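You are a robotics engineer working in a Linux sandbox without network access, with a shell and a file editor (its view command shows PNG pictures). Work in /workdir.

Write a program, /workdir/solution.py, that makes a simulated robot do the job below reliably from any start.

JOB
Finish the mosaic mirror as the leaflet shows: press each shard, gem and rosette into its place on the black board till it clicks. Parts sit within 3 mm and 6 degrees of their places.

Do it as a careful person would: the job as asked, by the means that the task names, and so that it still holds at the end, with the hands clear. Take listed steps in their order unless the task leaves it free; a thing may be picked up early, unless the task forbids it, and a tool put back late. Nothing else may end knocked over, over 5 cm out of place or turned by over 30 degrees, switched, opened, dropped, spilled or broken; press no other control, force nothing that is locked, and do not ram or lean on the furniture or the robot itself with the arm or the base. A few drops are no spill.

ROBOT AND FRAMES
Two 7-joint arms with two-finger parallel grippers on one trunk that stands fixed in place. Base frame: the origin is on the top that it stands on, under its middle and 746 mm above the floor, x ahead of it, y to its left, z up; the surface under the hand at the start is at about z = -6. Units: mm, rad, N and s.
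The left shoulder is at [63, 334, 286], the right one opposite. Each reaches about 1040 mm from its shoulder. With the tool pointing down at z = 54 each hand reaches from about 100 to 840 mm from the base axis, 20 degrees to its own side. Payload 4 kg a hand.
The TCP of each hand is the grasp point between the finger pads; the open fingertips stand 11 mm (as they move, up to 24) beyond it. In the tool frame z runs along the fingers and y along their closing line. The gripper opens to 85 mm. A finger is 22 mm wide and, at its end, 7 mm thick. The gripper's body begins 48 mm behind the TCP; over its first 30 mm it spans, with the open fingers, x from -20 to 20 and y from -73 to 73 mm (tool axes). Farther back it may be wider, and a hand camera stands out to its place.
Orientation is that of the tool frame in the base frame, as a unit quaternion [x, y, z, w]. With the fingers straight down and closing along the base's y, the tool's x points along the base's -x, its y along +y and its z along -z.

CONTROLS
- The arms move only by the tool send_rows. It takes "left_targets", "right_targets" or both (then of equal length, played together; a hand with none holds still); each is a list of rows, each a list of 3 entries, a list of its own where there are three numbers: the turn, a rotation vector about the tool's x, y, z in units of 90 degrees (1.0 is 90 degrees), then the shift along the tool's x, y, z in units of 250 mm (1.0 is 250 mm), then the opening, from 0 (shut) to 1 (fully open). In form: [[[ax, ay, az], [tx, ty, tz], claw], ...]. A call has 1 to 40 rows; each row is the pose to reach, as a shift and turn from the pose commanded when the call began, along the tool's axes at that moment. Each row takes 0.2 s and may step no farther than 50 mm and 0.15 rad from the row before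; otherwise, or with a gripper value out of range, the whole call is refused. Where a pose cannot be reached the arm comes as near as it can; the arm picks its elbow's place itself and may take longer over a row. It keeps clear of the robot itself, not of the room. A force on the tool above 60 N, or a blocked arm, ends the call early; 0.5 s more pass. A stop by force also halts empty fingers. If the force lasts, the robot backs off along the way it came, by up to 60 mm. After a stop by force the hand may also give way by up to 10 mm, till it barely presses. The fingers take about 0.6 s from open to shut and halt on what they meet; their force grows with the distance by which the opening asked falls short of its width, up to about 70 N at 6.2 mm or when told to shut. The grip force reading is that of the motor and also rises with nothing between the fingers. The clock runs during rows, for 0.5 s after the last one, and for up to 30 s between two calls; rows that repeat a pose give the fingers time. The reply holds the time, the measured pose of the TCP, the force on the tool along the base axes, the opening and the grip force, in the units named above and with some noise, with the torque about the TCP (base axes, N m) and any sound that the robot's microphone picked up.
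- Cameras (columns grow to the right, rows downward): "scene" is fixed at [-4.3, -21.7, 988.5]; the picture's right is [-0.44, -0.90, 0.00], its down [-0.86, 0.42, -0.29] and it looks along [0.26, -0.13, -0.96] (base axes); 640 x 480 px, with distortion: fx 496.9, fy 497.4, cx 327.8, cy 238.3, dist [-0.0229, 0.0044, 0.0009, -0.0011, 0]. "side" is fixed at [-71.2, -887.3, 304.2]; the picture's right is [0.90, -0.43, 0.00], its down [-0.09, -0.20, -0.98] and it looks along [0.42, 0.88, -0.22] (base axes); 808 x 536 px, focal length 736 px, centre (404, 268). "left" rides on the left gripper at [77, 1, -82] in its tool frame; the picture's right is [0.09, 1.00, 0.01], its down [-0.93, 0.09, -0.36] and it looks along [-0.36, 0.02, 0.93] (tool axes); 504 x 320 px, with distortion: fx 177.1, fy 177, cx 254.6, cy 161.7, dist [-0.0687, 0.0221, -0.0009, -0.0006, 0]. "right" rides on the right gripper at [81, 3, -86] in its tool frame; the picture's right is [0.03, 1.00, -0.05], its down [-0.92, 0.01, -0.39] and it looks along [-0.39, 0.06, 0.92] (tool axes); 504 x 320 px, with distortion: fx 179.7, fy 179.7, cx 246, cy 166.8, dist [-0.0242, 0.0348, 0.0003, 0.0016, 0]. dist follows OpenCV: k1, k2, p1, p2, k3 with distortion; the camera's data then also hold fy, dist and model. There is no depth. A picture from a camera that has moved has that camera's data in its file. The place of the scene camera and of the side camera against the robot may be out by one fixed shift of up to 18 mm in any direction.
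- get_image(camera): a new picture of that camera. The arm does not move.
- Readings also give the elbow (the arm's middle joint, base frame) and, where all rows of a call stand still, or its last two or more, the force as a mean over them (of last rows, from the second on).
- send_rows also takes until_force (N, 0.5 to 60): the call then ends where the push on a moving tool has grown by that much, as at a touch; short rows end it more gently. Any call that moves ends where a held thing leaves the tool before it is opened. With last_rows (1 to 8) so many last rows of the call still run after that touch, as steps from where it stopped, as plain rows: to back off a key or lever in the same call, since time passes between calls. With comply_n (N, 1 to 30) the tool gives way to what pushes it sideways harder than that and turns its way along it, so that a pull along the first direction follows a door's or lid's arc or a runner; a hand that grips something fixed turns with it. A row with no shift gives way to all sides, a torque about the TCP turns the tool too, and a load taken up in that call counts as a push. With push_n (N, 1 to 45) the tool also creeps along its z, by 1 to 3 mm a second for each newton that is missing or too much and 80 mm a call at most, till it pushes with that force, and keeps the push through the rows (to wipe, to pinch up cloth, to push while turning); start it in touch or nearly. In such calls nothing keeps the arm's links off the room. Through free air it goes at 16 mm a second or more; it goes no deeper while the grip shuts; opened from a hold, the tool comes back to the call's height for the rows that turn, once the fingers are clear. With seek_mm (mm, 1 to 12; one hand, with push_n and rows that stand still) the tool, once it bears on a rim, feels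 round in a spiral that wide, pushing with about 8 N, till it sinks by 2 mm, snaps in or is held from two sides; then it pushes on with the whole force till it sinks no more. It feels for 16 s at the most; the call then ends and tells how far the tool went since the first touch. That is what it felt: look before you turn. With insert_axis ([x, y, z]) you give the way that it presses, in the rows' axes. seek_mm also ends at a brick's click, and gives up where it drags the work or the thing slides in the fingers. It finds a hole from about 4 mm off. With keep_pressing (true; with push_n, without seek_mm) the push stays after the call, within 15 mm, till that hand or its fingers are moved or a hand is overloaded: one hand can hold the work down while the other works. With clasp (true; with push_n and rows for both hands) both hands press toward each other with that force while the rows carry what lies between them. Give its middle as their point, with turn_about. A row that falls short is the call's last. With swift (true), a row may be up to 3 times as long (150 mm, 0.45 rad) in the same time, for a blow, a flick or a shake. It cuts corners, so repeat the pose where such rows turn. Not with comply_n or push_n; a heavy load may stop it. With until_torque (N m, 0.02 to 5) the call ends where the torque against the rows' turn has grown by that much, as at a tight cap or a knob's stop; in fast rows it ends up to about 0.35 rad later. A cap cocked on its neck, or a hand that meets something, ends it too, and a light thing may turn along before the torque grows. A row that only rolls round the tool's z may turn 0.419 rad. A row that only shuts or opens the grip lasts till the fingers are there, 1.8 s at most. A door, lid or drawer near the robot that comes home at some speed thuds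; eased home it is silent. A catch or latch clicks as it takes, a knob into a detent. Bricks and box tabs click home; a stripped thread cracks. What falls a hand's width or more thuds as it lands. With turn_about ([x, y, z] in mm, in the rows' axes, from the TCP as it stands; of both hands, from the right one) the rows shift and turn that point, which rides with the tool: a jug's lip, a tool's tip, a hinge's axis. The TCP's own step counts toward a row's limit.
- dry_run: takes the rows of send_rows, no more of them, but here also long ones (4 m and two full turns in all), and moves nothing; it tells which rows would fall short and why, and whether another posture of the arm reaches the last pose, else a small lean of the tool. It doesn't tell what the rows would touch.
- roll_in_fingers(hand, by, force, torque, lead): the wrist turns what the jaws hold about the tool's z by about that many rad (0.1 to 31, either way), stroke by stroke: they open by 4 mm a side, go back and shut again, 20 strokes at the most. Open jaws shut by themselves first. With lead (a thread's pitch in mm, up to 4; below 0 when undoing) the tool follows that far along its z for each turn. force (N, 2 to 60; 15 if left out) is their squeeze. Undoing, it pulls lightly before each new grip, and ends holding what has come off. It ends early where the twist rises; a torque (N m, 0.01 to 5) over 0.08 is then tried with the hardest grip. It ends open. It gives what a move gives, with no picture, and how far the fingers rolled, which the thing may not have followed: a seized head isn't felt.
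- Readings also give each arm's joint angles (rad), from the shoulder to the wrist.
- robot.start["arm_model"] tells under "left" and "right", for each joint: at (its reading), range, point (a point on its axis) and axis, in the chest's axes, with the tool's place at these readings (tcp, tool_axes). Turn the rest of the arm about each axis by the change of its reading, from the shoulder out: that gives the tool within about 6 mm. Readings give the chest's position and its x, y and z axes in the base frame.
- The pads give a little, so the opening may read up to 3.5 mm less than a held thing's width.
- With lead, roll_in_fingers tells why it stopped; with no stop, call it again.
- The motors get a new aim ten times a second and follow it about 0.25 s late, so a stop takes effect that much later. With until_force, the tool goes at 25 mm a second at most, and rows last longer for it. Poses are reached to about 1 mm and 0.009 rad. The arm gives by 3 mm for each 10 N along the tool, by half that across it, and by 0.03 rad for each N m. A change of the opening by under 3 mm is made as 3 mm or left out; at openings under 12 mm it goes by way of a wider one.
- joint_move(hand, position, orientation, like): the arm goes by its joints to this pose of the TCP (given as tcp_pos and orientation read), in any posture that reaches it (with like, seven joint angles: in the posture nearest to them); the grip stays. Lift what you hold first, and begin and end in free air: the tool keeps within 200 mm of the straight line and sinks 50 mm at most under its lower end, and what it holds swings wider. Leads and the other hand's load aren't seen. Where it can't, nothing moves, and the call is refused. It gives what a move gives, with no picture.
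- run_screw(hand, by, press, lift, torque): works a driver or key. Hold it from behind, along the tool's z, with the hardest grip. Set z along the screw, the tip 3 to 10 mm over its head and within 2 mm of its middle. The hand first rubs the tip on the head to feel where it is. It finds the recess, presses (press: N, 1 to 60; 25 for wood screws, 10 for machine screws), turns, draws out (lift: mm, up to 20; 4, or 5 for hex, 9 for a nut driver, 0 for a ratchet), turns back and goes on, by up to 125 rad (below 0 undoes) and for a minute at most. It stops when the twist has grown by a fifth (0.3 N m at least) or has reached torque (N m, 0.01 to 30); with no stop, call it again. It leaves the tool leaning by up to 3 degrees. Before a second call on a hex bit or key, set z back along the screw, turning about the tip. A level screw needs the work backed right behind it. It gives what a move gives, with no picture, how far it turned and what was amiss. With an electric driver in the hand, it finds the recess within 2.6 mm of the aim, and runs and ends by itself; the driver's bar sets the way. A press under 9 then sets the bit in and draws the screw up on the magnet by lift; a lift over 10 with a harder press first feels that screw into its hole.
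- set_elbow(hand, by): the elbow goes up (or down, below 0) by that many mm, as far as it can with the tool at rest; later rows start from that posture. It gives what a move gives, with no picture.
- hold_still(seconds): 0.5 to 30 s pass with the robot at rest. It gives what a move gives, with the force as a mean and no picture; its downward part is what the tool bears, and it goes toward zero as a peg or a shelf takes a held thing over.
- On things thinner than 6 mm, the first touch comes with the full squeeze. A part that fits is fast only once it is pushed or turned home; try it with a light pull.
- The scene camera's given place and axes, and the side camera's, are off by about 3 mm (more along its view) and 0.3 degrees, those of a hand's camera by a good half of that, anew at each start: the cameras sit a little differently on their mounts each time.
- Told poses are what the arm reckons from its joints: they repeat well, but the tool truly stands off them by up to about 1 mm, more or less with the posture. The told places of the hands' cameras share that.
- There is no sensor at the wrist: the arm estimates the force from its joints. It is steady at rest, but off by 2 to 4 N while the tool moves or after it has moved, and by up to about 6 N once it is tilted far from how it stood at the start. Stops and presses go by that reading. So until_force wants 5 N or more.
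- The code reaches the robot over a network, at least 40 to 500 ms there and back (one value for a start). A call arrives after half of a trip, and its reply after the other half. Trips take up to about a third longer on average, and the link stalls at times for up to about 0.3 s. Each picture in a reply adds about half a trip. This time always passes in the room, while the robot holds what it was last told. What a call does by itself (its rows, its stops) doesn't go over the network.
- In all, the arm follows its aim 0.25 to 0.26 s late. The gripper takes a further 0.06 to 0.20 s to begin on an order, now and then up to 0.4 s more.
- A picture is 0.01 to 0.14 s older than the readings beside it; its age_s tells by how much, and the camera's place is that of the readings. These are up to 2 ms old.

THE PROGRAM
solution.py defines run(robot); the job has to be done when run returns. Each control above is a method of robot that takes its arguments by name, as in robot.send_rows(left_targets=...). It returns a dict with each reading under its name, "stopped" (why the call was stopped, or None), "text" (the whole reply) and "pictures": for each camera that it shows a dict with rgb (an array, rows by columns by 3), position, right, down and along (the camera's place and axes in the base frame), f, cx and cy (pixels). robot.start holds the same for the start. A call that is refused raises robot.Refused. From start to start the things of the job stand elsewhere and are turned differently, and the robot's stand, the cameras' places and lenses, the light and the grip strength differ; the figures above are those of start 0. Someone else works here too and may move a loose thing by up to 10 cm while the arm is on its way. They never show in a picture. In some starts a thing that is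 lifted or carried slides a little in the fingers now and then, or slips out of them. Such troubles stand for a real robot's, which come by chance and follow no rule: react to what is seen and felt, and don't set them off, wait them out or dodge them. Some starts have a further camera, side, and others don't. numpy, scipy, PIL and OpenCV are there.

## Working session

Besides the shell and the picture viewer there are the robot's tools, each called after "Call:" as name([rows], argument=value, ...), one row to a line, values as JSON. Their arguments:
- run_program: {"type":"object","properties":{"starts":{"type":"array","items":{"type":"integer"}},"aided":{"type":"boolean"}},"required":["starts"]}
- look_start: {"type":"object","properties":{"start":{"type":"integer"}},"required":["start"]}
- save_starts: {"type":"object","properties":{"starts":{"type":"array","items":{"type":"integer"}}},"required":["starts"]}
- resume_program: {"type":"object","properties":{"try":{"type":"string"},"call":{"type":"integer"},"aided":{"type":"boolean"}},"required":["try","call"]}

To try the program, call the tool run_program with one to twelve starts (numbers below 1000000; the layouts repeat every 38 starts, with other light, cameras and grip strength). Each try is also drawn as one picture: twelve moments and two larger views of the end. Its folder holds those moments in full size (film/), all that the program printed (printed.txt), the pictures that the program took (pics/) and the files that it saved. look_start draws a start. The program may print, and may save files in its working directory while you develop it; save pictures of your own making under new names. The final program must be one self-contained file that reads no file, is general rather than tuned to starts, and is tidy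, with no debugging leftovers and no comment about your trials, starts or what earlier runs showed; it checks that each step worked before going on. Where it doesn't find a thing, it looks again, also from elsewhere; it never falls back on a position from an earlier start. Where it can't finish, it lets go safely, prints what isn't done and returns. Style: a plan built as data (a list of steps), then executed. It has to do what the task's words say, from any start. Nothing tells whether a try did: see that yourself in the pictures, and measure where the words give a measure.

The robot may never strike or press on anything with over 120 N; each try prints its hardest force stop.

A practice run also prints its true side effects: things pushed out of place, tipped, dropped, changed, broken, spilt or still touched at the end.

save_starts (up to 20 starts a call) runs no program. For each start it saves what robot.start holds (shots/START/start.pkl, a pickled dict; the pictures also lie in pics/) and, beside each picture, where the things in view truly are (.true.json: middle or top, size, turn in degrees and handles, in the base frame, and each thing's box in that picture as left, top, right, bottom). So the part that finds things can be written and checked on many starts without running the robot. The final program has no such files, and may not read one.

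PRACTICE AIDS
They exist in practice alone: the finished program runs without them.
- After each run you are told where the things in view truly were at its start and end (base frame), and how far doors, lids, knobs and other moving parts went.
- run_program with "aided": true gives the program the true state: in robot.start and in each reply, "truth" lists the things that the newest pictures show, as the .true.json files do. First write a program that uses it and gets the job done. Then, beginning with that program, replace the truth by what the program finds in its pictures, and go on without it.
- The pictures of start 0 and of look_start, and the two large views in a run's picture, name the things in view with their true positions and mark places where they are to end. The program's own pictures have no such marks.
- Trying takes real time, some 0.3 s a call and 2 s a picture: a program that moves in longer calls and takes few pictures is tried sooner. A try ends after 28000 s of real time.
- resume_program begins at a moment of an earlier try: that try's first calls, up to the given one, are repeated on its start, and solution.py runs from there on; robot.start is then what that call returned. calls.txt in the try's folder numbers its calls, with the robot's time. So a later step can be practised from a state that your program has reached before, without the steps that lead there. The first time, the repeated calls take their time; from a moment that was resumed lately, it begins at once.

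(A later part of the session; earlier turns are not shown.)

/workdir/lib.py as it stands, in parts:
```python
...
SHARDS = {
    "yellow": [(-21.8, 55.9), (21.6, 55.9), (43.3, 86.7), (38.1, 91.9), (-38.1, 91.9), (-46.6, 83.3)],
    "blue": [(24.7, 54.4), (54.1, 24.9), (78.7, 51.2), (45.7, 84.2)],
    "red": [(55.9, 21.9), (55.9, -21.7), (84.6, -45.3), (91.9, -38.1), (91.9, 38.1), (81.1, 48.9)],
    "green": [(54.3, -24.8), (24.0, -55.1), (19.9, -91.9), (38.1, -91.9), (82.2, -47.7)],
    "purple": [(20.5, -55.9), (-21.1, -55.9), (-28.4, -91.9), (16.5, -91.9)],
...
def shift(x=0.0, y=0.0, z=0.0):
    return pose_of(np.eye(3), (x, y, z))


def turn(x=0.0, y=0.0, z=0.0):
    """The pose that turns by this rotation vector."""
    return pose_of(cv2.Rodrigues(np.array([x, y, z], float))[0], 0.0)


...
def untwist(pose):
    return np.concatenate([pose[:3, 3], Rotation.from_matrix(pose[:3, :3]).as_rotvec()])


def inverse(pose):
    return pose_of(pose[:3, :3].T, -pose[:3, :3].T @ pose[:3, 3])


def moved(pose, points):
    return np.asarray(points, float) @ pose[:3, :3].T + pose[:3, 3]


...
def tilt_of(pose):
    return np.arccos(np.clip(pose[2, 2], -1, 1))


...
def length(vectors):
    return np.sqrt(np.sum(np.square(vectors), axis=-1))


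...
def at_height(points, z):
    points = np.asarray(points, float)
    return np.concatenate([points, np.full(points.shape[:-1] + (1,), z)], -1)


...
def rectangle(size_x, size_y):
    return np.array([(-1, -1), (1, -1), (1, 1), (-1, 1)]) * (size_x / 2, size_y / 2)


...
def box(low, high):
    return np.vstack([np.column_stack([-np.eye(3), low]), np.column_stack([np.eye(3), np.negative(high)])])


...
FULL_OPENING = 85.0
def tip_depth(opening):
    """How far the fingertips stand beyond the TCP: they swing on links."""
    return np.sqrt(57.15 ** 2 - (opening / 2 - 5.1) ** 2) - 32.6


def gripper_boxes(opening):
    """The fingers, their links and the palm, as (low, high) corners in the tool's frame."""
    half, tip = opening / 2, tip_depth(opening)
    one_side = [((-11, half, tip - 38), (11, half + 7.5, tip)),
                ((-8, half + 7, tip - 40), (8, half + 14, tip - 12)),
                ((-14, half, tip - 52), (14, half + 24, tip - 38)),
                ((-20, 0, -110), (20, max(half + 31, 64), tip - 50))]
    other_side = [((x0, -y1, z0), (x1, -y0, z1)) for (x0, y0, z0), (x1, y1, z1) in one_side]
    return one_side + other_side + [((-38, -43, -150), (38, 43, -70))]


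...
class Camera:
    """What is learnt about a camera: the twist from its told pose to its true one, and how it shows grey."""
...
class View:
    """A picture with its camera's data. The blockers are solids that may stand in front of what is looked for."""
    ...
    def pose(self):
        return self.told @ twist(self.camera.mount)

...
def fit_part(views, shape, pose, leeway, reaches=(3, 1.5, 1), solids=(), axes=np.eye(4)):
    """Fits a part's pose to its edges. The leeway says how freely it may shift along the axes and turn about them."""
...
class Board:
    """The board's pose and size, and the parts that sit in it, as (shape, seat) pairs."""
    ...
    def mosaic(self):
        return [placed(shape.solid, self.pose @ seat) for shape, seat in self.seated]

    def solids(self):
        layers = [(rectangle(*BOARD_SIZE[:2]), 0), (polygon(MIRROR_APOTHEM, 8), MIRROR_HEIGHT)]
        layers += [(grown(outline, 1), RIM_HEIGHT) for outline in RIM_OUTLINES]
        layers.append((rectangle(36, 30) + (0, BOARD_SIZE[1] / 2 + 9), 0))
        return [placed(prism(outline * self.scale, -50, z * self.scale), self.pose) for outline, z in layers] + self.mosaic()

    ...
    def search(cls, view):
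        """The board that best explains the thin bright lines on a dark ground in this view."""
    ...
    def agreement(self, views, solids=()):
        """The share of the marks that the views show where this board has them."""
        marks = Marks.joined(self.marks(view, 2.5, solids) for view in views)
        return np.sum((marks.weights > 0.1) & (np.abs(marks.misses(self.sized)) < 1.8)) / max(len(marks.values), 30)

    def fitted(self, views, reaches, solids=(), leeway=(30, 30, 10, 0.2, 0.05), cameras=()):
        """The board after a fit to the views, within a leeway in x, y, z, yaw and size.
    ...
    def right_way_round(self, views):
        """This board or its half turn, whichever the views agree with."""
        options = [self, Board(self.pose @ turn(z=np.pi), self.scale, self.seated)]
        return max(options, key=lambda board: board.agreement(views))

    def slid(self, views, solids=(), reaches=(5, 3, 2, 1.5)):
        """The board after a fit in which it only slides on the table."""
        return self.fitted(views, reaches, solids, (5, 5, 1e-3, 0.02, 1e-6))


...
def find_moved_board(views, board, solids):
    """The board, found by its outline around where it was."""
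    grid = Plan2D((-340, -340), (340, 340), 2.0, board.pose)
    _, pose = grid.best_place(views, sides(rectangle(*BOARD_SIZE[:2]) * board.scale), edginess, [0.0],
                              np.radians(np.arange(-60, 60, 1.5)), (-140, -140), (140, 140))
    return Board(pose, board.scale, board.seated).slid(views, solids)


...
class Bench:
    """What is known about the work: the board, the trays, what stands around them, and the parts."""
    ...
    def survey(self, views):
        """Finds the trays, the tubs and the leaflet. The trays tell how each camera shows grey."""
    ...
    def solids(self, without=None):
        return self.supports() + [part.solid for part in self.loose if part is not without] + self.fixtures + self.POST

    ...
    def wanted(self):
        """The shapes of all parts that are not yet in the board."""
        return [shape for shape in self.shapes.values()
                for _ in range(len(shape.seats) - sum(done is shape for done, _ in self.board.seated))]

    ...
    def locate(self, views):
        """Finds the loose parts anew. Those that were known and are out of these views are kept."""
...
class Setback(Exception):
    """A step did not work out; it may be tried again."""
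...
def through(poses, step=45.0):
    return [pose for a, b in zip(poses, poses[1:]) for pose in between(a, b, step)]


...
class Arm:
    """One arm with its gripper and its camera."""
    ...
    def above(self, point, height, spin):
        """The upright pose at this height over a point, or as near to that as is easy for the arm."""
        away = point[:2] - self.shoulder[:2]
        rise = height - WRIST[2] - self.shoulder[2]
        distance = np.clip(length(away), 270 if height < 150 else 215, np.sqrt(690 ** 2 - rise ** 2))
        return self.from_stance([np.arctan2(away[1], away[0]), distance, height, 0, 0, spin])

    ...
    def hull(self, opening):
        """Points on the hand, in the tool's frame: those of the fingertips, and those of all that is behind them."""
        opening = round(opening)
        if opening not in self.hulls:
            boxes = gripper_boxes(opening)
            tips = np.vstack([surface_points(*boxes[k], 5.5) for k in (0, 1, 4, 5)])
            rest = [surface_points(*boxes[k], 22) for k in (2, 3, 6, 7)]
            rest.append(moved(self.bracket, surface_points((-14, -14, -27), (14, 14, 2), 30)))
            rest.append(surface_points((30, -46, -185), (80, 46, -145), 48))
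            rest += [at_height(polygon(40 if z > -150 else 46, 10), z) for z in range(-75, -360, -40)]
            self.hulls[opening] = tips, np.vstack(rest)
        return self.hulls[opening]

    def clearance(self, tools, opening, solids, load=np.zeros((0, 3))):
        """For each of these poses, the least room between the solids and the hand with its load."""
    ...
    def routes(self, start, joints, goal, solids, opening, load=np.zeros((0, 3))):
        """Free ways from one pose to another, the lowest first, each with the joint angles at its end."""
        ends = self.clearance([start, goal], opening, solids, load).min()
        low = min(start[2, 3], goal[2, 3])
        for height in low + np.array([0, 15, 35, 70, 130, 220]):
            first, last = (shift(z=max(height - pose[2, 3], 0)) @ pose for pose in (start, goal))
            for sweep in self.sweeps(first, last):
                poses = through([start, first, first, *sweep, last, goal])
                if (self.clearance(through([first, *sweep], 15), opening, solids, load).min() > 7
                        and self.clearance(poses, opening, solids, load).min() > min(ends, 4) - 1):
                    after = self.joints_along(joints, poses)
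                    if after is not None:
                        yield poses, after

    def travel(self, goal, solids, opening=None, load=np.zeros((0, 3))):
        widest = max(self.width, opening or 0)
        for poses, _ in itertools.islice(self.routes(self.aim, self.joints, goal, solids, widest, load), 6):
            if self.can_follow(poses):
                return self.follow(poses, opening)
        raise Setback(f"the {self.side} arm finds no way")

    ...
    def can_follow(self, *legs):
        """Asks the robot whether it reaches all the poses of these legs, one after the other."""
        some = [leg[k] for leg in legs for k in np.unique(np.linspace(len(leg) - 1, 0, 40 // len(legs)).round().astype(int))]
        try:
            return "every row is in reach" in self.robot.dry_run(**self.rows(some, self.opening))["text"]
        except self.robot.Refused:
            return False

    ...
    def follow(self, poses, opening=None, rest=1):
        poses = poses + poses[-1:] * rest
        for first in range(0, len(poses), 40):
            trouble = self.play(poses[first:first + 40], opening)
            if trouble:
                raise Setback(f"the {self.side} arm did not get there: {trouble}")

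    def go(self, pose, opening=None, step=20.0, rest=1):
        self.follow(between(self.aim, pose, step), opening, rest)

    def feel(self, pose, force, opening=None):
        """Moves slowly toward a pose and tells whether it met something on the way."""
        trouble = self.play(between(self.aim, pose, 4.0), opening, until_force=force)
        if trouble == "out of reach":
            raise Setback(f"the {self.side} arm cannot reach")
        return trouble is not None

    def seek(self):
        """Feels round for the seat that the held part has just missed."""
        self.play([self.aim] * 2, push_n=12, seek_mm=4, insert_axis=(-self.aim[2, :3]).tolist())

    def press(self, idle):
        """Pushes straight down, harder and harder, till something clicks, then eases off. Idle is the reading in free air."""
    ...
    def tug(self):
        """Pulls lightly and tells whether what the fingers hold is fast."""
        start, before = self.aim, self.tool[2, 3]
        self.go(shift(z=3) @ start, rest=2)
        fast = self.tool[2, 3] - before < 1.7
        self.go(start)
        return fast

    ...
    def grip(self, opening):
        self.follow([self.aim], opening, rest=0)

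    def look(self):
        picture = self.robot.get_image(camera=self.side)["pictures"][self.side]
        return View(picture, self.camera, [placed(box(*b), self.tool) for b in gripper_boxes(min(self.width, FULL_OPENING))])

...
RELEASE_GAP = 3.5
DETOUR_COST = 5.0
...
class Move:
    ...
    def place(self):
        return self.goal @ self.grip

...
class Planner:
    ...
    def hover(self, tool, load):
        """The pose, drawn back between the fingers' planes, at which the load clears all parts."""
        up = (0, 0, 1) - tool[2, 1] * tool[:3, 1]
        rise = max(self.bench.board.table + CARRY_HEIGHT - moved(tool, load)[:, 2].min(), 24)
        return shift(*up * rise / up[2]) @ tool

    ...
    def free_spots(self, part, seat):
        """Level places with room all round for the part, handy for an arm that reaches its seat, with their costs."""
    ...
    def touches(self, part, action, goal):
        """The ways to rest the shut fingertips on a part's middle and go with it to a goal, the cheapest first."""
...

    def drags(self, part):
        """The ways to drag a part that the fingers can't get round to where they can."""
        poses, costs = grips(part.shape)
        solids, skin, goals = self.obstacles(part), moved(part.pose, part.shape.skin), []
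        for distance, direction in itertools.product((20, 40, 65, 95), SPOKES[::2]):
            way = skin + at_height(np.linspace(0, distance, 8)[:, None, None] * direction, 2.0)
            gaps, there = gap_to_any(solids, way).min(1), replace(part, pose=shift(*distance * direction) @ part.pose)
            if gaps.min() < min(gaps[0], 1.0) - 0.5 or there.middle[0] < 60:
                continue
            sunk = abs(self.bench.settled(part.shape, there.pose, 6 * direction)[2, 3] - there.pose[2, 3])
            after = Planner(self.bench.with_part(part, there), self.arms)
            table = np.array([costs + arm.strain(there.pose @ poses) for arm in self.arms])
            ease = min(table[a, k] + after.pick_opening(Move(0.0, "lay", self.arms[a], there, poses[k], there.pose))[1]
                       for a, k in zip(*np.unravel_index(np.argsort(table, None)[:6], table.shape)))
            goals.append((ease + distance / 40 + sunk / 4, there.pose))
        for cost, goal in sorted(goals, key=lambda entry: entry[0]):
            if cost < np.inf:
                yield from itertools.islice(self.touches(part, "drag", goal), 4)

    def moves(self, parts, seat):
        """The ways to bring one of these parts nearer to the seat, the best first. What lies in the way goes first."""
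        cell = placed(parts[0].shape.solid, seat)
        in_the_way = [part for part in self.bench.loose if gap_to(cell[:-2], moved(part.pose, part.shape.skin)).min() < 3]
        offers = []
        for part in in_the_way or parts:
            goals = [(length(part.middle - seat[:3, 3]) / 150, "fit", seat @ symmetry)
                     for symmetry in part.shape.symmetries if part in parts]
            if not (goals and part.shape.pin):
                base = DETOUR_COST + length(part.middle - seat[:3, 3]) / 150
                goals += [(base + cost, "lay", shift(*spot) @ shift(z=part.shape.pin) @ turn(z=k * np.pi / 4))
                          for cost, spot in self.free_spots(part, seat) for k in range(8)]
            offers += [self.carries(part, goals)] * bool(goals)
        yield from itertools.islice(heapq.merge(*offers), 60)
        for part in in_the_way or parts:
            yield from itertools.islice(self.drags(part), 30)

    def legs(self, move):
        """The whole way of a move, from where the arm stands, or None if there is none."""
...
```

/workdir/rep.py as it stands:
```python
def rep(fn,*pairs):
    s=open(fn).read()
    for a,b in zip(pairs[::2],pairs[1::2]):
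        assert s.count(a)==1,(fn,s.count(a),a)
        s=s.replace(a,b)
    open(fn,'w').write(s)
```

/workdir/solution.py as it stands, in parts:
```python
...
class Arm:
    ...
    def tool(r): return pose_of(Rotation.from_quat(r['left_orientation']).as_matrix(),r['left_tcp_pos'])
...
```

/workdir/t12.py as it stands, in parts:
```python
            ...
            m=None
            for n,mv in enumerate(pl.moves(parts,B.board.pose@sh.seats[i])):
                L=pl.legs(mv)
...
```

```bash
cd /workdir && python - <<'EOF'
from rep import rep
rep('src/a_kit.py','''                ((-14, half, tip - 52), (14, half + 24, tip - 38)),
                ((-20, 0, -110), (20, max(half + 31, 64), tip - 50))]
    other_side = [((x0, -y1, z0), (x1, -y0, z1)) for (x0, y0, z0), (x1, y1, z1) in one_side]
    return one_side + other_side + [((-38, -43, -150), (38, 43, -70))]''','''                ((-14, half, tip - 52), (14, half + 28, tip - 38))]
    other_side = [((x0, -y1, z0), (x1, -y0, z1)) for (x0, y0, z0), (x1, y1, z1) in one_side]
    links = [((-20, -span, low), (20, span, high)) for span, low, high in ((half + 33, -78, tip - 50), (67, -110, tip - 68))]
    return one_side + other_side + links + [((-38, -43, -150), (38, 43, -70))]''')
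rep('src/f_arm.py','for k in (0, 1, 4, 5)','for k in (0, 1, 3, 4)','for k in (2, 3, 6, 7)','for k in (2, 5, 6, 7)',
'''                if (self.clearance(through([first, *sweep], 15), opening, solids, load).min() > 7
                        and self.clearance(poses, opening, solids, load).min() > min(ends, 4) - 1):
''','''                fine = np.array(through([start, *poses], 16))
                from_ends = np.minimum(length(fine[:, :3, 3] - start[:3, 3]), length(fine[:, :3, 3] - goal[:3, 3]))
                if np.all(self.clearance(fine, opening, solids, load) > np.minimum(ends - 1 + from_ends / 25, 7)):
''','''solids, load).min()
        low =''','''solids, load).min(initial=4.0)
        low =''')
rep('src/g_plan.py','''    def moves(self, parts, seat):
        """The ways to bring one of these parts nearer to the seat, the best first. What lies in the way goes first."""''','''    def moves(self, parts, seat, detours):
        """The ways to bring one of these parts nearer to the seat, the best first. What lies in the way goes first.

        Each detour that was taken before makes another one dearer.
        """''',
'''        offers = []
        for part in in_the_way or parts:
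            goals = [(length(part.middle - seat[:3, 3]) / 150, "fit", seat @ symmetry)
                     for symmetry in part.shape.symmetries if part in parts]
            if not (goals and part.shape.pin):
                base = DETOUR_COST + length(part.middle - seat[:3, 3]) / 150
                goals += [(base + cost, "lay", shift(*spot) @ shift(z=part.shape.pin) @ turn(z=k * np.pi / 4))
                          for cost, spot in self.free_spots(part, seat) for k in range(8)]
            offers += [self.carries(part, goals)] * bool(goals)
        yield from itertools.islice(heapq.merge(*offers), 60)
        for part in in_the_way or parts:
            yield from itertools.islice(self.drags(part), 30)
''','''        detour, dearer = DETOUR_COST * (1 + detours), []
        for part in sorted(in_the_way or parts, key=lambda part: length(part.middle - seat[:3, 3])):
            goals = [(0.0, "fit", seat @ symmetry) for symmetry in part.shape.symmetries if part in parts]
            if not (goals and part.shape.pin):
                goals += [(detour + cost, "lay", shift(*spot) @ shift(z=part.shape.pin) @ turn(z=k * np.pi / 4))
                          for cost, spot in self.free_spots(part, seat) for k in range(8)]
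            carries = itertools.islice(self.carries(part, goals), 40)
            for move in carries:
                if move.cost > detour:
                    dearer.append(itertools.chain([move], carries))
                    break
                yield move
            if not (part.shape.pin and tilt_of(part.pose) < 0.3):
                dearer.append(self.drags(part, detour))
        yield from heapq.merge(*dearer)
''','def drags(self, part):','def drags(self, part, detour):',
'''        for cost, goal in sorted(goals, key=lambda entry: entry[0]):
            if cost < np.inf:
                yield from itertools.islice(self.touches(part, "drag", goal), 4)
''','''        yield from sorted(replace(move, cost=detour + cost + move.cost / 2)
                          for cost, goal in sorted(goals, key=lambda entry: entry[0])[:8] if cost < np.inf
                          for move in itertools.islice(self.touches(part, "drag", goal), 4))
''')
EOF
cat > src/h_job.py <<'EOF'


# ---------------------------------------------------------------- the job

LEAFLET = [("teal", "pink", "yellow", "blue"), ("red", "green", "purple", "orange"), ("gem",) * 2, ("rosette",) * 4]

# Places to look from: along and across the row of trays, the height, and the tool's spin toward the outside.
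BOARD_STATIONS = [(0, 0, 190, 0.0), (0, 40, 90, -1.6), (0, 0, 80, 0.0), (0, -40, 90, 1.6)]
TRAY_STATIONS = [(40, 420, 280, -1.2), (70, 310, 200, 1.2), (-70, 300, 220, -0.4)]
MORE_STATIONS = [(-150, 480, 220, 0.0), (130, 330, 170, -1.5), (110, 100, 170, 1.5), (-60, 120, 170, -1.0), (0, 0, 150, 1.2)]


class Job:
    def __init__(self, robot):
        self.robot = robot
        self.arms = [Arm(robot, side) for side in ("left", "right")]
        self.scene = Camera((12, 12, 12, 0.005, 0.005, 0.005))
        self.bench = None

    @property
    def planner(self):
        return Planner(self.bench, self.arms)

    def obstacles(self):
        unknown = [box((-999, -999, -99), (999, 999, 275))]
        return self.planner.obstacles() if self.bench else Bench.POST + unknown

    def park(self, but=None):
        for arm in self.arms:
            if arm is not but:
                arm.park(self.obstacles())

    # -- looking

    def scene_view(self):
        picture = self.robot.get_image(camera="scene")["pictures"]["scene"]
        return View(picture, self.scene, [solid for arm in self.arms for solid in arm.solids()])

    def tour(self, arm, stations):
        """Views from those of the stations that the arm can get to."""
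        self.park(but=arm)
        views = []
        for x, y, height, spin in stations:
            point = moved(self.bench.board.row, (x, y * arm.outward, 0))
            with suppress(Setback):
                arm.travel(arm.above(point, height, spin * arm.outward), self.obstacles(), FULL_OPENING)
                views.append(arm.look())
        return views

    def touch_board(self, arm):
        """The height of the board's face, as the fingertips feel it."""
        spots = moved(self.bench.board.sized, at_height(rectangle(224, 116), 0))
        start = min((arm.above(spot, spot[2] + tip_depth(0) + 10, 0) for spot in spots),
                    key=lambda pose: abs(length(pose[:2, 3] - arm.shoulder[:2]) - 420))
        arm.travel(shift(z=20) @ start, self.obstacles(), 0)
        arm.go(start, rest=0)
        met, height = arm.feel(shift(z=-22) @ start, 6), arm.tool[2, 3] - tip_depth(0)
        arm.go(shift(z=30) @ start, rest=0)
        if not met:
            raise Setback("the board was not felt")
        return height

    def get_bearings(self):
        """Finds the board, and with it how each camera truly sits."""
        self.clear_away()
        cameras = [arm.camera for arm in self.arms]
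        for camera in [self.scene, *cameras]:
            camera.mount[:] = 0
        scene = self.scene_view()
        rough = Board.search(scene).fitted([scene], (3, 2, 1.5), leeway=(30, 30, 1, 0.2, 0.05))
        self.bench = bench = Bench(rough)
        wide, close, heights = [], [], []
        for arm in self.arms:
            wide += self.tour(arm, TRAY_STATIONS)
            views = self.tour(arm, BOARD_STATIONS)
            board = bench.board.fitted(views[:1], (8, 6, 4, 2)).right_way_round(views[:1])
            bench.board = board.fitted(views, (6, 3, 2, 1.5), cameras=[arm.camera])
            if len(views) < 3 or min(bench.board.agreement([view]) for view in views) < 0.6:
                raise Setback("the board is not where it seemed to be")
            heights.append(self.touch_board(arm))
            wide, close = wide + views[:1], close + views
        self.park()
        scene = self.scene_view()
        if np.ptp(heights) > 2 or rough.agreement([scene]) < 0.4 or length((rough.slid([scene]).pose - rough.pose)[:3, 3]) > 2:
            raise Setback("the board has moved")
        bench.board.pose[2, 3] = np.mean(heights)
        bench.board = bench.board.fitted(close, (4, 2, 1.5), leeway=(9, 9, 0.01, 0.1, 0.05), cameras=cameras)
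        self.scene.mount[:3] = (bench.board.pose - rough.pose)[:3, 3] @ scene.told[:3, :3]
        bench.board.fitted([scene], (4, 2, 1.5), leeway=[1e-4] * 5, cameras=[self.scene])
        bench.survey([scene, *wide])
        bench.locate([scene, *wide])

    def track_board(self, views, solids=()):
        """Brings the board's pose up to date, and gives how far it has moved."""
        before = self.bench.board
        board = before.slid(views, solids)
        if board.agreement(views, solids) < 0.6:
            more = [] if any(view.camera is self.scene for view in views) else [self.scene_view()]
            board = find_moved_board(views + more, before, solids).slid(views, solids)
            if board.agreement(views, solids) < 0.5:
                raise Setback("the board is not in sight")
        self.bench.board = board
        return length(moved(board.sized, Board.HOLES) - moved(before.sized, Board.HOLES)).max()

    def look_around(self):
        """Finds everything anew, from more places if a part is missing."""
        views = []
        for stations in (BOARD_STATIONS[:1] + TRAY_STATIONS[::-1], MORE_STATIONS):
            views += [view for arm in sorted(self.arms, key=lambda arm: arm.parked) for view in self.tour(arm, stations)]
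            self.park()
            scene = self.scene_view()
            self.track_board([scene, *views])
            self.bench.survey([scene, *views])
            self.bench.locate([scene, *views])
            if len(self.bench.loose) == len(self.bench.wanted()):
                return

    def inspect(self, move):
        """Looks at a part from one side and then from where the fingers go down."""
        arm, over = move.arm, self.planner.hover(move.pick, move.load)
        opening, views = move.part.shape.width + 14, []
        for aside in sorted((shift(z=35) @ over @ shift(y=y) for y in (50, -50)), key=lambda p: length((p - arm.aim)[:3, 3])):
            if not views:
                with suppress(Setback):
                    arm.travel(aside, self.obstacles(), opening)
                    views.append(arm.look())
        arm.travel(over, self.obstacles(), move.opening)
        views.append(arm.look())
        if not self.bench.inspect(views, move.part):
            raise Setback(f"the {move.part.shape.kind} part is not where it was")

    # -- handling

    def choose(self, moves):
        """The first of the moves that the robot can carry out."""
        for move in moves:
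            if self.planner.legs(move):
                self.park(but=move.arm)
                if move.arm.can_follow(*self.planner.legs(move)):
                    return move
        raise Setback("there is no way to take the part")

    def approach(self, offer):
        """Chooses a move from what is offered and looks closely, till the choice holds for what is seen there."""
        move = self.choose(offer())
        for _ in range(4):
            seen, over = move, self.planner.hover(move.pick, move.load)
            self.inspect(seen)
            same = (m for m in itertools.islice(offer(), 4) if m.arm is seen.arm and m.part is seen.part
                    and length(untwist(inverse(over) @ m.pick)[3:]) < 0.3)
            move = self.choose(itertools.chain(same, offer()))
            if move.arm is seen.arm and move.part is seen.part:
                break
        return move

    def take(self, move):
        arm, shape = move.arm, move.part.shape
        over = self.planner.hover(move.pick, move.load)
        arm.travel(over, self.obstacles(), move.opening)
        if arm.feel(move.pick, 9) and length((arm.tool - move.pick)[:3, 3]) > 2:
            raise Setback("the fingers met something on their way down")
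        arm.grip(0)
        if abs(arm.width - shape.width) > 3.5:
            arm.grip(move.opening)
            raise Setback("the fingers did not close on the part's sides")
        arm.go(over, step=15.0)

    def aim_at_seat(self, move, seat, sure):
        """Holds the part over its seat, sees how both truly lie, and corrects the move."""
        arm, shape, planner = move.arm, move.part.shape, self.planner
        for _ in range(3):
            move.goal = self.bench.board.pose @ seat
            over = planner.hover(move.place, move.load)
            arm.travel(over, planner.obstacles(move.part), load=move.load)
            view, expected = arm.look(), arm.tool @ inverse(move.grip)
            held = fit_part([view], shape, expected, (2, 0.3, 0.03, 1e-3, 1e-3, 0.003), axes=level_axes(arm.tool))
            if not sure or held.score < 0.65 or length((held.pose - expected)[:3, 3]) > 2.5:
                held = max(held, fit_part([view], shape, held.pose, (5, 0.3, 1, 1e-3, 0.1, 0.01), (8, 6, 4, 3, 2, 1.5, 1),
                                          axes=level_axes(arm.tool)), key=lambda option: option.score)
            print("held", round(held.score, 2), untwist(inverse(expected) @ held.pose) * [1, 1, 1, 57, 57, 57])  # DBG
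            if held.score < 0.4 or arm.width < shape.width - 5:
                raise Setback("the part has slipped")
            move.grip = inverse(held.pose) @ arm.tool
            self.track_board([view], [held.solid] + [part.solid for part in self.bench.loose if part is not move.part])
            move.goal = self.bench.board.pose @ seat
            change = untwist(inverse(over) @ planner.hover(move.place, move.load))
            if length(change[:3]) < 10 and length(change[3:]) < 0.15:
                return

    def let_go(self, move):
        move.arm.grip(move.part.shape.width + 2 * RELEASE_GAP)
        move.arm.go(shift(z=35) @ move.arm.aim)

    def insert(self, move):
        """Takes the part to its seat and presses it in. Tells whether it is fast there."""
        arm, seat = move.arm, inverse(self.bench.board.pose) @ move.goal
        self.take(move)
        arm.clicked = False
        for attempt in range(3):
            self.aim_at_seat(move, seat, sure=not attempt)
            arm.go(shift(z=8 + move.part.shape.pin) @ move.place, step=10.0)
            idle = arm.force
            arm.feel(shift(z=-8) @ move.place, 6)
            print("contact", untwist(inverse(move.goal) @ arm.tool @ inverse(move.grip))[:3], arm.clicked)  # DBG
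            if not arm.clicked and arm.tool[2, 3] - move.place[2, 3] > 2.8:
                arm.seek()
                print("sought", untwist(inverse(move.goal) @ arm.tool @ inverse(move.grip))[:3], arm.clicked)  # DBG
            arm.press(idle)
            if arm.clicked or arm.tug():
                self.let_go(move)
                return True
        self.let_go(move)
        move.part.pose = move.goal
        return self.press_from_above(self.choose(self.planner.touches(move.part, "press", move.goal)))

    def touch(self, move):
        """Rests the shut fingertips on the part, and gives the force that was read in free air."""
        arm = move.arm
        arm.travel(shift(z=10) @ move.pick, self.obstacles(), 0)
        idle = arm.force
        if not arm.feel(shift(z=-8) @ move.pick, 5):
            raise Setback("the part was not felt")
        return idle

    def press_from_above(self, move):
        move.arm.press(self.touch(move))
        move.arm.go(shift(z=30) @ move.arm.aim)
        if not move.arm.clicked:
            raise Setback("the part does not click")
        return True

    def lay_down(self, move):
        """Puts the part where it can be taken better."""
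        arm = move.arm
        self.take(move)
        arm.travel(self.planner.hover(move.place, move.load), self.planner.obstacles(move.part), load=move.load)
        arm.feel(shift(z=-6) @ move.place, 6)
        self.let_go(move)
        move.part.pose = move.goal
        return False

    def drag(self, move):
        arm = move.arm
        self.touch(move)
        start = shift(z=-2.5) @ arm.aim
        arm.follow(through([arm.aim, start, start, move.place @ inverse(move.pick) @ start], 8.0))
        arm.go(shift(z=30) @ arm.aim)
        move.part.pose = move.goal
        return False

    def fit(self, kind, number):
        """Brings a part of this kind into its seat with this number, by a detour if need be."""
        bench, shape = self.bench, self.bench.shapes[kind]
        actions = {"fit": self.insert, "lay": self.lay_down, "drag": self.drag}
        for detours in range(5):
            parts = [part for part in bench.loose if part.shape is shape]
            if not parts:
                raise Setback(f"no {kind} part is in sight")
            move = self.approach(lambda: self.planner.moves(parts, bench.board.pose @ shape.seats[number], detours))
            print("==", kind, move.action, move.arm.side, move.part.middle, f"s{move.part.score:.2f} tilt{tilt_of(move.part.pose):.2f} lean{np.arccos(-move.grip[2, 2]):.2f} c{move.cost:.1f}")  # DBG
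            if actions[move.action](move):
                seated = fit_part([move.arm.look()], shape, move.goal, (1, 1, 0.1, 1e-3, 1e-3, 0.02), solids=bench.board.mosaic())
                print("seated", round(seated.score, 2), untwist(inverse(move.goal) @ seated.pose)[[0, 1, 5]] * [1, 1, 57])  # DBG
                if seated.score < 0.3:
                    raise Setback("the part is not in its seat")
                bench.loose.remove(move.part)
                bench.board.seated.append((shape, shape.seats[number]))
                return
        raise Setback("the part can't be brought to its seat")

    # -- the plan

    def free_hands(self):
        """Sets down whatever a hand still holds, and lifts the hands off the work."""
        for arm in self.arms:
            with suppress(Setback):
                if arm.opening == 0 and arm.width > 8:
                    arm.feel(shift(z=-120) @ arm.aim, 6)
                    arm.grip(arm.width + 2 * RELEASE_GAP)
                if arm.aim[2, 3] < 90:
                    arm.go(shift(z=95 - arm.aim[2, 3]) @ arm.aim)

    def clear_away(self):
        self.free_hands()
        for arm in self.arms:
            with suppress(Setback):
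                arm.park(self.obstacles())
        self.park()

    def carry_out(self, step):
        """Tries a step several times, with a fresh look after each setback. Tells whether it worked."""
        for attempt in range(step.tries):
            try:
                if attempt and step.looks_again:
                    self.look_around()
                step.action(self, *step.arguments)
                return True
            except (Setback, self.robot.Refused) as trouble:
                print(f"{step.name}: {trouble}")
                self.free_hands()
        return False


@dataclass
class Step:
    name: str
    action: object
    arguments: tuple = ()
    tries: int = 4
    looks_again: bool = False


def build_plan():
    plan = [Step("find the board and the parts", Job.get_bearings)]
    for kinds in LEAFLET:
        for k, kind in enumerate(kinds):
            number = kinds[:k].count(kind)
            name = f"the {kind} shard" if kind in SHARDS else f"{kind} {number + 1}"
            plan.append(Step(f"press in {name}", Job.fit, (kind, number), tries=8, looks_again=True))
    return plan + [Step("move the hands clear", Job.clear_away)]


def run(robot):
    job, plan = Job(robot), build_plan()
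    for k, step in enumerate(plan):
        if not job.carry_out(step):
            with suppress(Setback, robot.Refused):
                job.clear_away()
            print("Not done:", "; ".join(step.name for step in plan[k:]))
            return
    print("The mosaic mirror is finished.")
EOF
cat > tail_dbg.py <<'EOF'


np.set_printoptions(precision=1, suppress=True, linewidth=200)
_run = run


def run(robot):
    import builtins, pickle, time, traceback
    calls, out, real = [], open("log.txt", "w"), builtins.print

    def log(*a):
        real(f"[{len(calls)}]", *a, file=out, flush=True)
        if len(a) < 3 and isinstance(a[0], str) and " " in a[0]:
            real(f"[{len(calls)}]", " ".join(map(str, a))[:150])
    globals()["print"] = log

    class Spy:
        start, Refused = robot.start, robot.Refused

        def __getattr__(self, name):
            def call(**k):
                try:
                    r = getattr(robot, name)(**k)
                except robot.Refused as e:
                    calls.append((name, k, str(e))); log("REFUSED", name, str(e)[:200]); raise
                calls.append((name, k, {a: b for a, b in r.items() if a != "truth"}))
                if r.get("heard") and name != "dry_run":
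                    side = "left" if "left_targets" in k else "right"
                    log("heard", r["heard"], r.get(side + "_contact_force"))
                if name == "dry_run" and "every row" not in r["text"]:
                    log("dry", "-", r["text"][:170].replace("\n", " "))
                return r
            return call
    t = time.process_time()
    try:
        _run(Spy())
    finally:
        log("cpu", round(time.process_time() - t), "s")
        pickle.dump((robot.start, calls), open("calls.pkl", "wb"))
EOF
cat > build.sh <<'EOF'
cd /workdir; cat src/[a-z]_*.py > lib.py
if [ "$1" = final ]; then grep -v '# DBG' lib.py > solution.py; else cat lib.py tail_dbg.py > solution.py; fi
EOF
sh build.sh; sed -i 's/sh.seats\[i\])):/sh.seats[i],att)):/' t12.py; export OMP_NUM_THREADS=1 && (python t12.py $(seq 0 18) > o1.txt 2>&1 & python t12.py $(seq 19 37) > o2.txt 2>&1; wait; cat o1.txt o2.txt | grep ':')
```

```text
0 3s teal:drag/l l0.6 n0 c8; rosette:fit/r l0.4 n0 c5
1 2s green:fit/l l0.4 n0 c5
3 5s orange:lay/r l0.6 n16 c9
5 4s pink:drag/l l0.0 n0 c6; red:fit/r l0.4 n0 c6; green:drag/l l0.3 n0 c7; gem:fit/l l0.0 n0 c4 tight
6 5s teal:fit/r l0.4 n0 c5; yellow:drag/l l0.0 n0 c6; blue:fit/r l0.4 n0 c6; orange:fit/r l0.6 n0 c9
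7 6s orange:lay/l l0.8 n7 c13; orange:fit/l l0.2 n12 c4; gem:drag/r l0.0 n0 c6
8 2s pink:drag/l l0.0 n0 c7
10 3s blue:fit/l l0.4 n0 c6; green:drag/r l0.0 n0 c6
12 2s green:drag/l l0.0 n0 c6
14 3s pink:drag/r l0.0 n0 c6; red:lay/l l0.9 n0 c16
18 3s red:drag/l l0.5 n0 c13; red:fit/l l0.4 n0 c5
19 4s red:drag/r l0.2 n0 c6; green:lay/r l0.0 n0 c6; orange:fit/r l0.6 n0 c9; rosette:fit/r l0.4 n0 c5
20 2s red:fit/r l0.4 n0 c6
22 3s pink:fit/r l0.4 n0 c5; red:drag/r l0.0 n0 c7
24 3s pink:drag/r l0.0 n0 c6
25 3s teal:lay/r l0.2 n0 c6; rosette:fit/l l0.2 n3 c3
27 2s red:drag/r l0.0 n0 c6
28 3s teal:fit/r l0.4 n0 c6; green:drag/l l0.0 n0 c6
29 3s green:drag/r l0.0 n0 c6
30 2s orange:fit/l l0.4 n0 c5
31 3s red:fit/r l0.4 n0 c6; green:drag/r l0.0 n0 c6
32 2s orange:lay/r l0.6 n0 c10; rosette:fit/r l0.6 n0 c8
33 3s pink:drag/r l0.0 n0 c6; yellow:fit/r l0.0 n0 c5 tight; red:fit/r l0.4 n0 c8
34 3s yellow:drag/r l0.0 n0 c6
35 3s orange:drag/l l0.8 n0 c12; orange:lay/r l0.4 n0 c13
37 8s teal:drag/l l0.0 n0 c6; yellow:fit/r l0.4 n0 c6; red:drag/r l0.7 n0 c9; red:drag/r l1.0 n40 c21; red:fit/l l0.6 n0 c9
```

Call:
run_program(starts=[3,6])

```text
start 3: the program crashed; ended at 253 s after 118 calls; force stops 0; side effects: mosaic teal is still touched; picture: runs/011_start3/film.png
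truly, at the start (base frame, mm): black mirror board middle [347.0, -131.0, 9.0], turned -94.0 degrees; blue shard middle [374.0, -306.0, 21.0], turned 124.0 degrees; yellow shard middle [284.0, 213.0, 20.0], turned 18.0 degrees; pink shard middle [392.0, 185.0, 20.0], turned -55.0 degrees; teal shard middle [217.0, -454.0, 20.0], turned -91.0 degrees; orange shard middle [142.0, -428.0, 7.0], turned -50.0 degrees; purple shard middle [401.0, 53.0, 20.0], turned -170.0 degrees; green shard middle [366.0, -466.0, 20.0], turned 1.0 degrees; red shard middle [283.0, 80.0, 20.0], turned 78.0 degrees; white gem middle [489.0, 112.0, 20.0], turned -137.0 degrees; white gem middle [436.0, -435.0, 20.0], turned -115.0 degrees; gold rosette middle [487.0, 214.0, 15.0], turned 168.0 degrees; gold rosette middle [448.0, -333.0, 15.0], turned 49.0 degrees; gold rosette middle [476.0, 56.0, 15.0], turned 160.0 degrees; gold rosette middle [437.0, -493.0, 15.0], turned -35.0 degrees; mirror leaflet middle [630.0, -168.0, 132.0], turned -92.0 degrees
truly, at the end (base frame, mm): black mirror board middle [347.0, -131.0, 9.0], turned -94.0 degrees; blue shard middle [373.0, -305.0, 21.0], turned 125.0 degrees; yellow shard middle [284.0, 213.0, 20.0], turned 18.0 degrees; pink shard middle [392.0, 185.0, 20.0], turned -55.0 degrees; teal shard middle [341.0, -56.0, 49.0], turned -94.0 degrees; orange shard middle [142.0, -428.0, 7.0], turned -50.0 degrees; purple shard middle [401.0, 53.0, 20.0], turned -170.0 degrees; green shard middle [366.0, -466.0, 20.0], turned 1.0 degrees; red shard middle [283.0, 80.0, 20.0], turned 78.0 degrees; white gem middle [489.0, 112.0, 20.0], turned -137.0 degrees; white gem middle [436.0, -435.0, 20.0], turned -115.0 degrees; gold rosette middle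 [487.0, 214.0, 15.0], turned 168.0 degrees; gold rosette middle [448.0, -333.0, 15.0], turned 49.0 degrees; gold rosette middle [476.0, 56.0, 15.0], turned 160.0 degrees; gold rosette middle [437.0, -493.0, 15.0], turned -35.0 degrees; first shard tray middle [375.0, 143.0, 5.0], turned -94.0 degrees
[72] press in the teal shard: the teal part is not where it was
Traceback (most recent call last):
  File "solution.py", line 1761, in run
    _run(Spy())
    ~~~~^^^^^^^
  File "solution.py", line 1720, in run
    if not job.carry_out(step):
           ~~~~~~~~~~~~~^^^^^^
  File "solution.py", line 1690, in carry_out
    step.action(self, *step.arguments)
    ~~~~~~~~~~~^^^^^^^^^^^^^^^^^^^^^^^
  File "solution.py", line 1655, in fit
    if actions[move.action](move):
       ~~~~~~~~~~~~~~~~~~~~^^^^^^
  File "solution.py", line 1594, in insert
    self.aim_at_seat(move, seat, sure=not attempt)
    ~~~~~~~~~~~~~~~~^^^^^^^^^^^^^^^^^^^^^^^^^^^^^^
  File "solution.py", line 1570, in aim_at_seat
    held = fit_part([view], shape, expected, (2, 0.3, 0.03, 1e-3, 1e-3, 0.003), axes=level_axes(arm.tool))
                                                                                     ^^^^^^^^^^
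NameError: name 'level_axes' is not defined

start 6: the program crashed; ended at 142 s after 82 calls; force stops 0; side effects: mosaic teal is still touched; picture: runs/011_start6/film.png
truly, at the start (base frame, mm): black mirror board middle [292.0, -173.0, 2.0], turned 168.0 degrees; blue shard middle [337.0, -454.0, 13.0], turned 5.0 degrees; yellow shard middle [178.0, 40.0, 1.0], turned -104.0 degrees; pink shard middle [375.0, 125.0, 13.0], turned -49.0 degrees; teal shard middle [142.0, -473.0, 13.0], turned -11.0 degrees; orange shard middle [158.0, -412.0, 13.0], turned 66.0 degrees; purple shard middle [335.0, -7.0, 13.0], turned 117.0 degrees; green shard middle [227.0, -501.0, 13.0], turned -137.0 degrees; red shard middle [248.0, 158.0, 13.0], turned 126.0 degrees; white gem middle [423.0, 50.0, 13.0], turned -168.0 degrees; white gem middle [260.0, -375.0, 13.0], turned -89.0 degrees; gold rosette middle [462.0, 124.0, 8.0], turned -129.0 degrees; gold rosette middle [349.0, -403.0, 8.0], turned 120.0 degrees; gold rosette middle [434.0, -23.0, 8.0], turned 161.0 degrees; gold rosette middle [321.0, -549.0, 8.0], turned -74.0 degrees; purple t-shirt middle [302.0, -727.0, 33.0], its own corners (two of the hem, then the upper outer ends) [[322.0, -649.0, -1.0], [326.0, -727.0, -1.0], [203.0, -725.0, -2.0], [386.0, -681.0, 0.0]], the middle of its top edge [233.0, -808.0, -1.0], 17% lying open
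truly, at the end (base frame, mm): black mirror board middle [292.0, -173.0, 2.0], turned 168.0 degrees; blue shard middle [337.0, -454.0, 13.0], turned 5.0 degrees; yellow shard middle [178.0, 40.0, 1.0], turned -104.0 degrees; pink shard middle [375.0, 125.0, 13.0], turned -49.0 degrees; teal shard middle [362.0, -176.0, 43.0], turned 168.0 degrees; orange shard middle [158.0, -412.0, 13.0], turned 66.0 degrees; purple shard middle [335.0, -7.0, 13.0], turned 117.0 degrees; green shard middle [227.0, -501.0, 13.0], turned -137.0 degrees; red shard middle [248.0, 158.0, 13.0], turned 126.0 degrees; white gem middle [423.0, 50.0, 13.0], turned -168.0 degrees; white gem middle [260.0, -375.0, 13.0], turned -89.0 degrees; gold rosette middle [462.0, 124.0, 8.0], turned -129.0 degrees; gold rosette middle [349.0, -403.0, 8.0], turned 120.0 degrees; gold rosette middle [434.0, -23.0, 8.0], turned 161.0 degrees; gold rosette middle [321.0, -549.0, 8.0], turned -74.0 degrees; mirror leaflet middle [562.0, -202.0, 126.0], turned -99.0 degrees
Traceback (most recent call last):
  File "solution.py", line 1761, in run
    _run(Spy())
    ~~~~^^^^^^^
  File "solution.py", line 1720, in run
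    if not job.carry_out(step):
           ~~~~~~~~~~~~~^^^^^^
  File "solution.py", line 1690, in carry_out
    step.action(self, *step.arguments)
    ~~~~~~~~~~~^^^^^^^^^^^^^^^^^^^^^^^
  File "solution.py", line 1655, in fit
    if actions[move.action](move):
       ~~~~~~~~~~~~~~~~~~~~^^^^^^
  File "solution.py", line 1594, in insert
    self.aim_at_seat(move, seat, sure=not attempt)
    ~~~~~~~~~~~~~~~~^^^^^^^^^^^^^^^^^^^^^^^^^^^^^^
  File "solution.py", line 1570, in aim_at_seat
    held = fit_part([view], shape, expected, (2, 0.3, 0.03, 1e-3, 1e-3, 0.003), axes=level_axes(arm.tool))
                                                                                     ^^^^^^^^^^
NameError: name 'level_axes' is not defined
```

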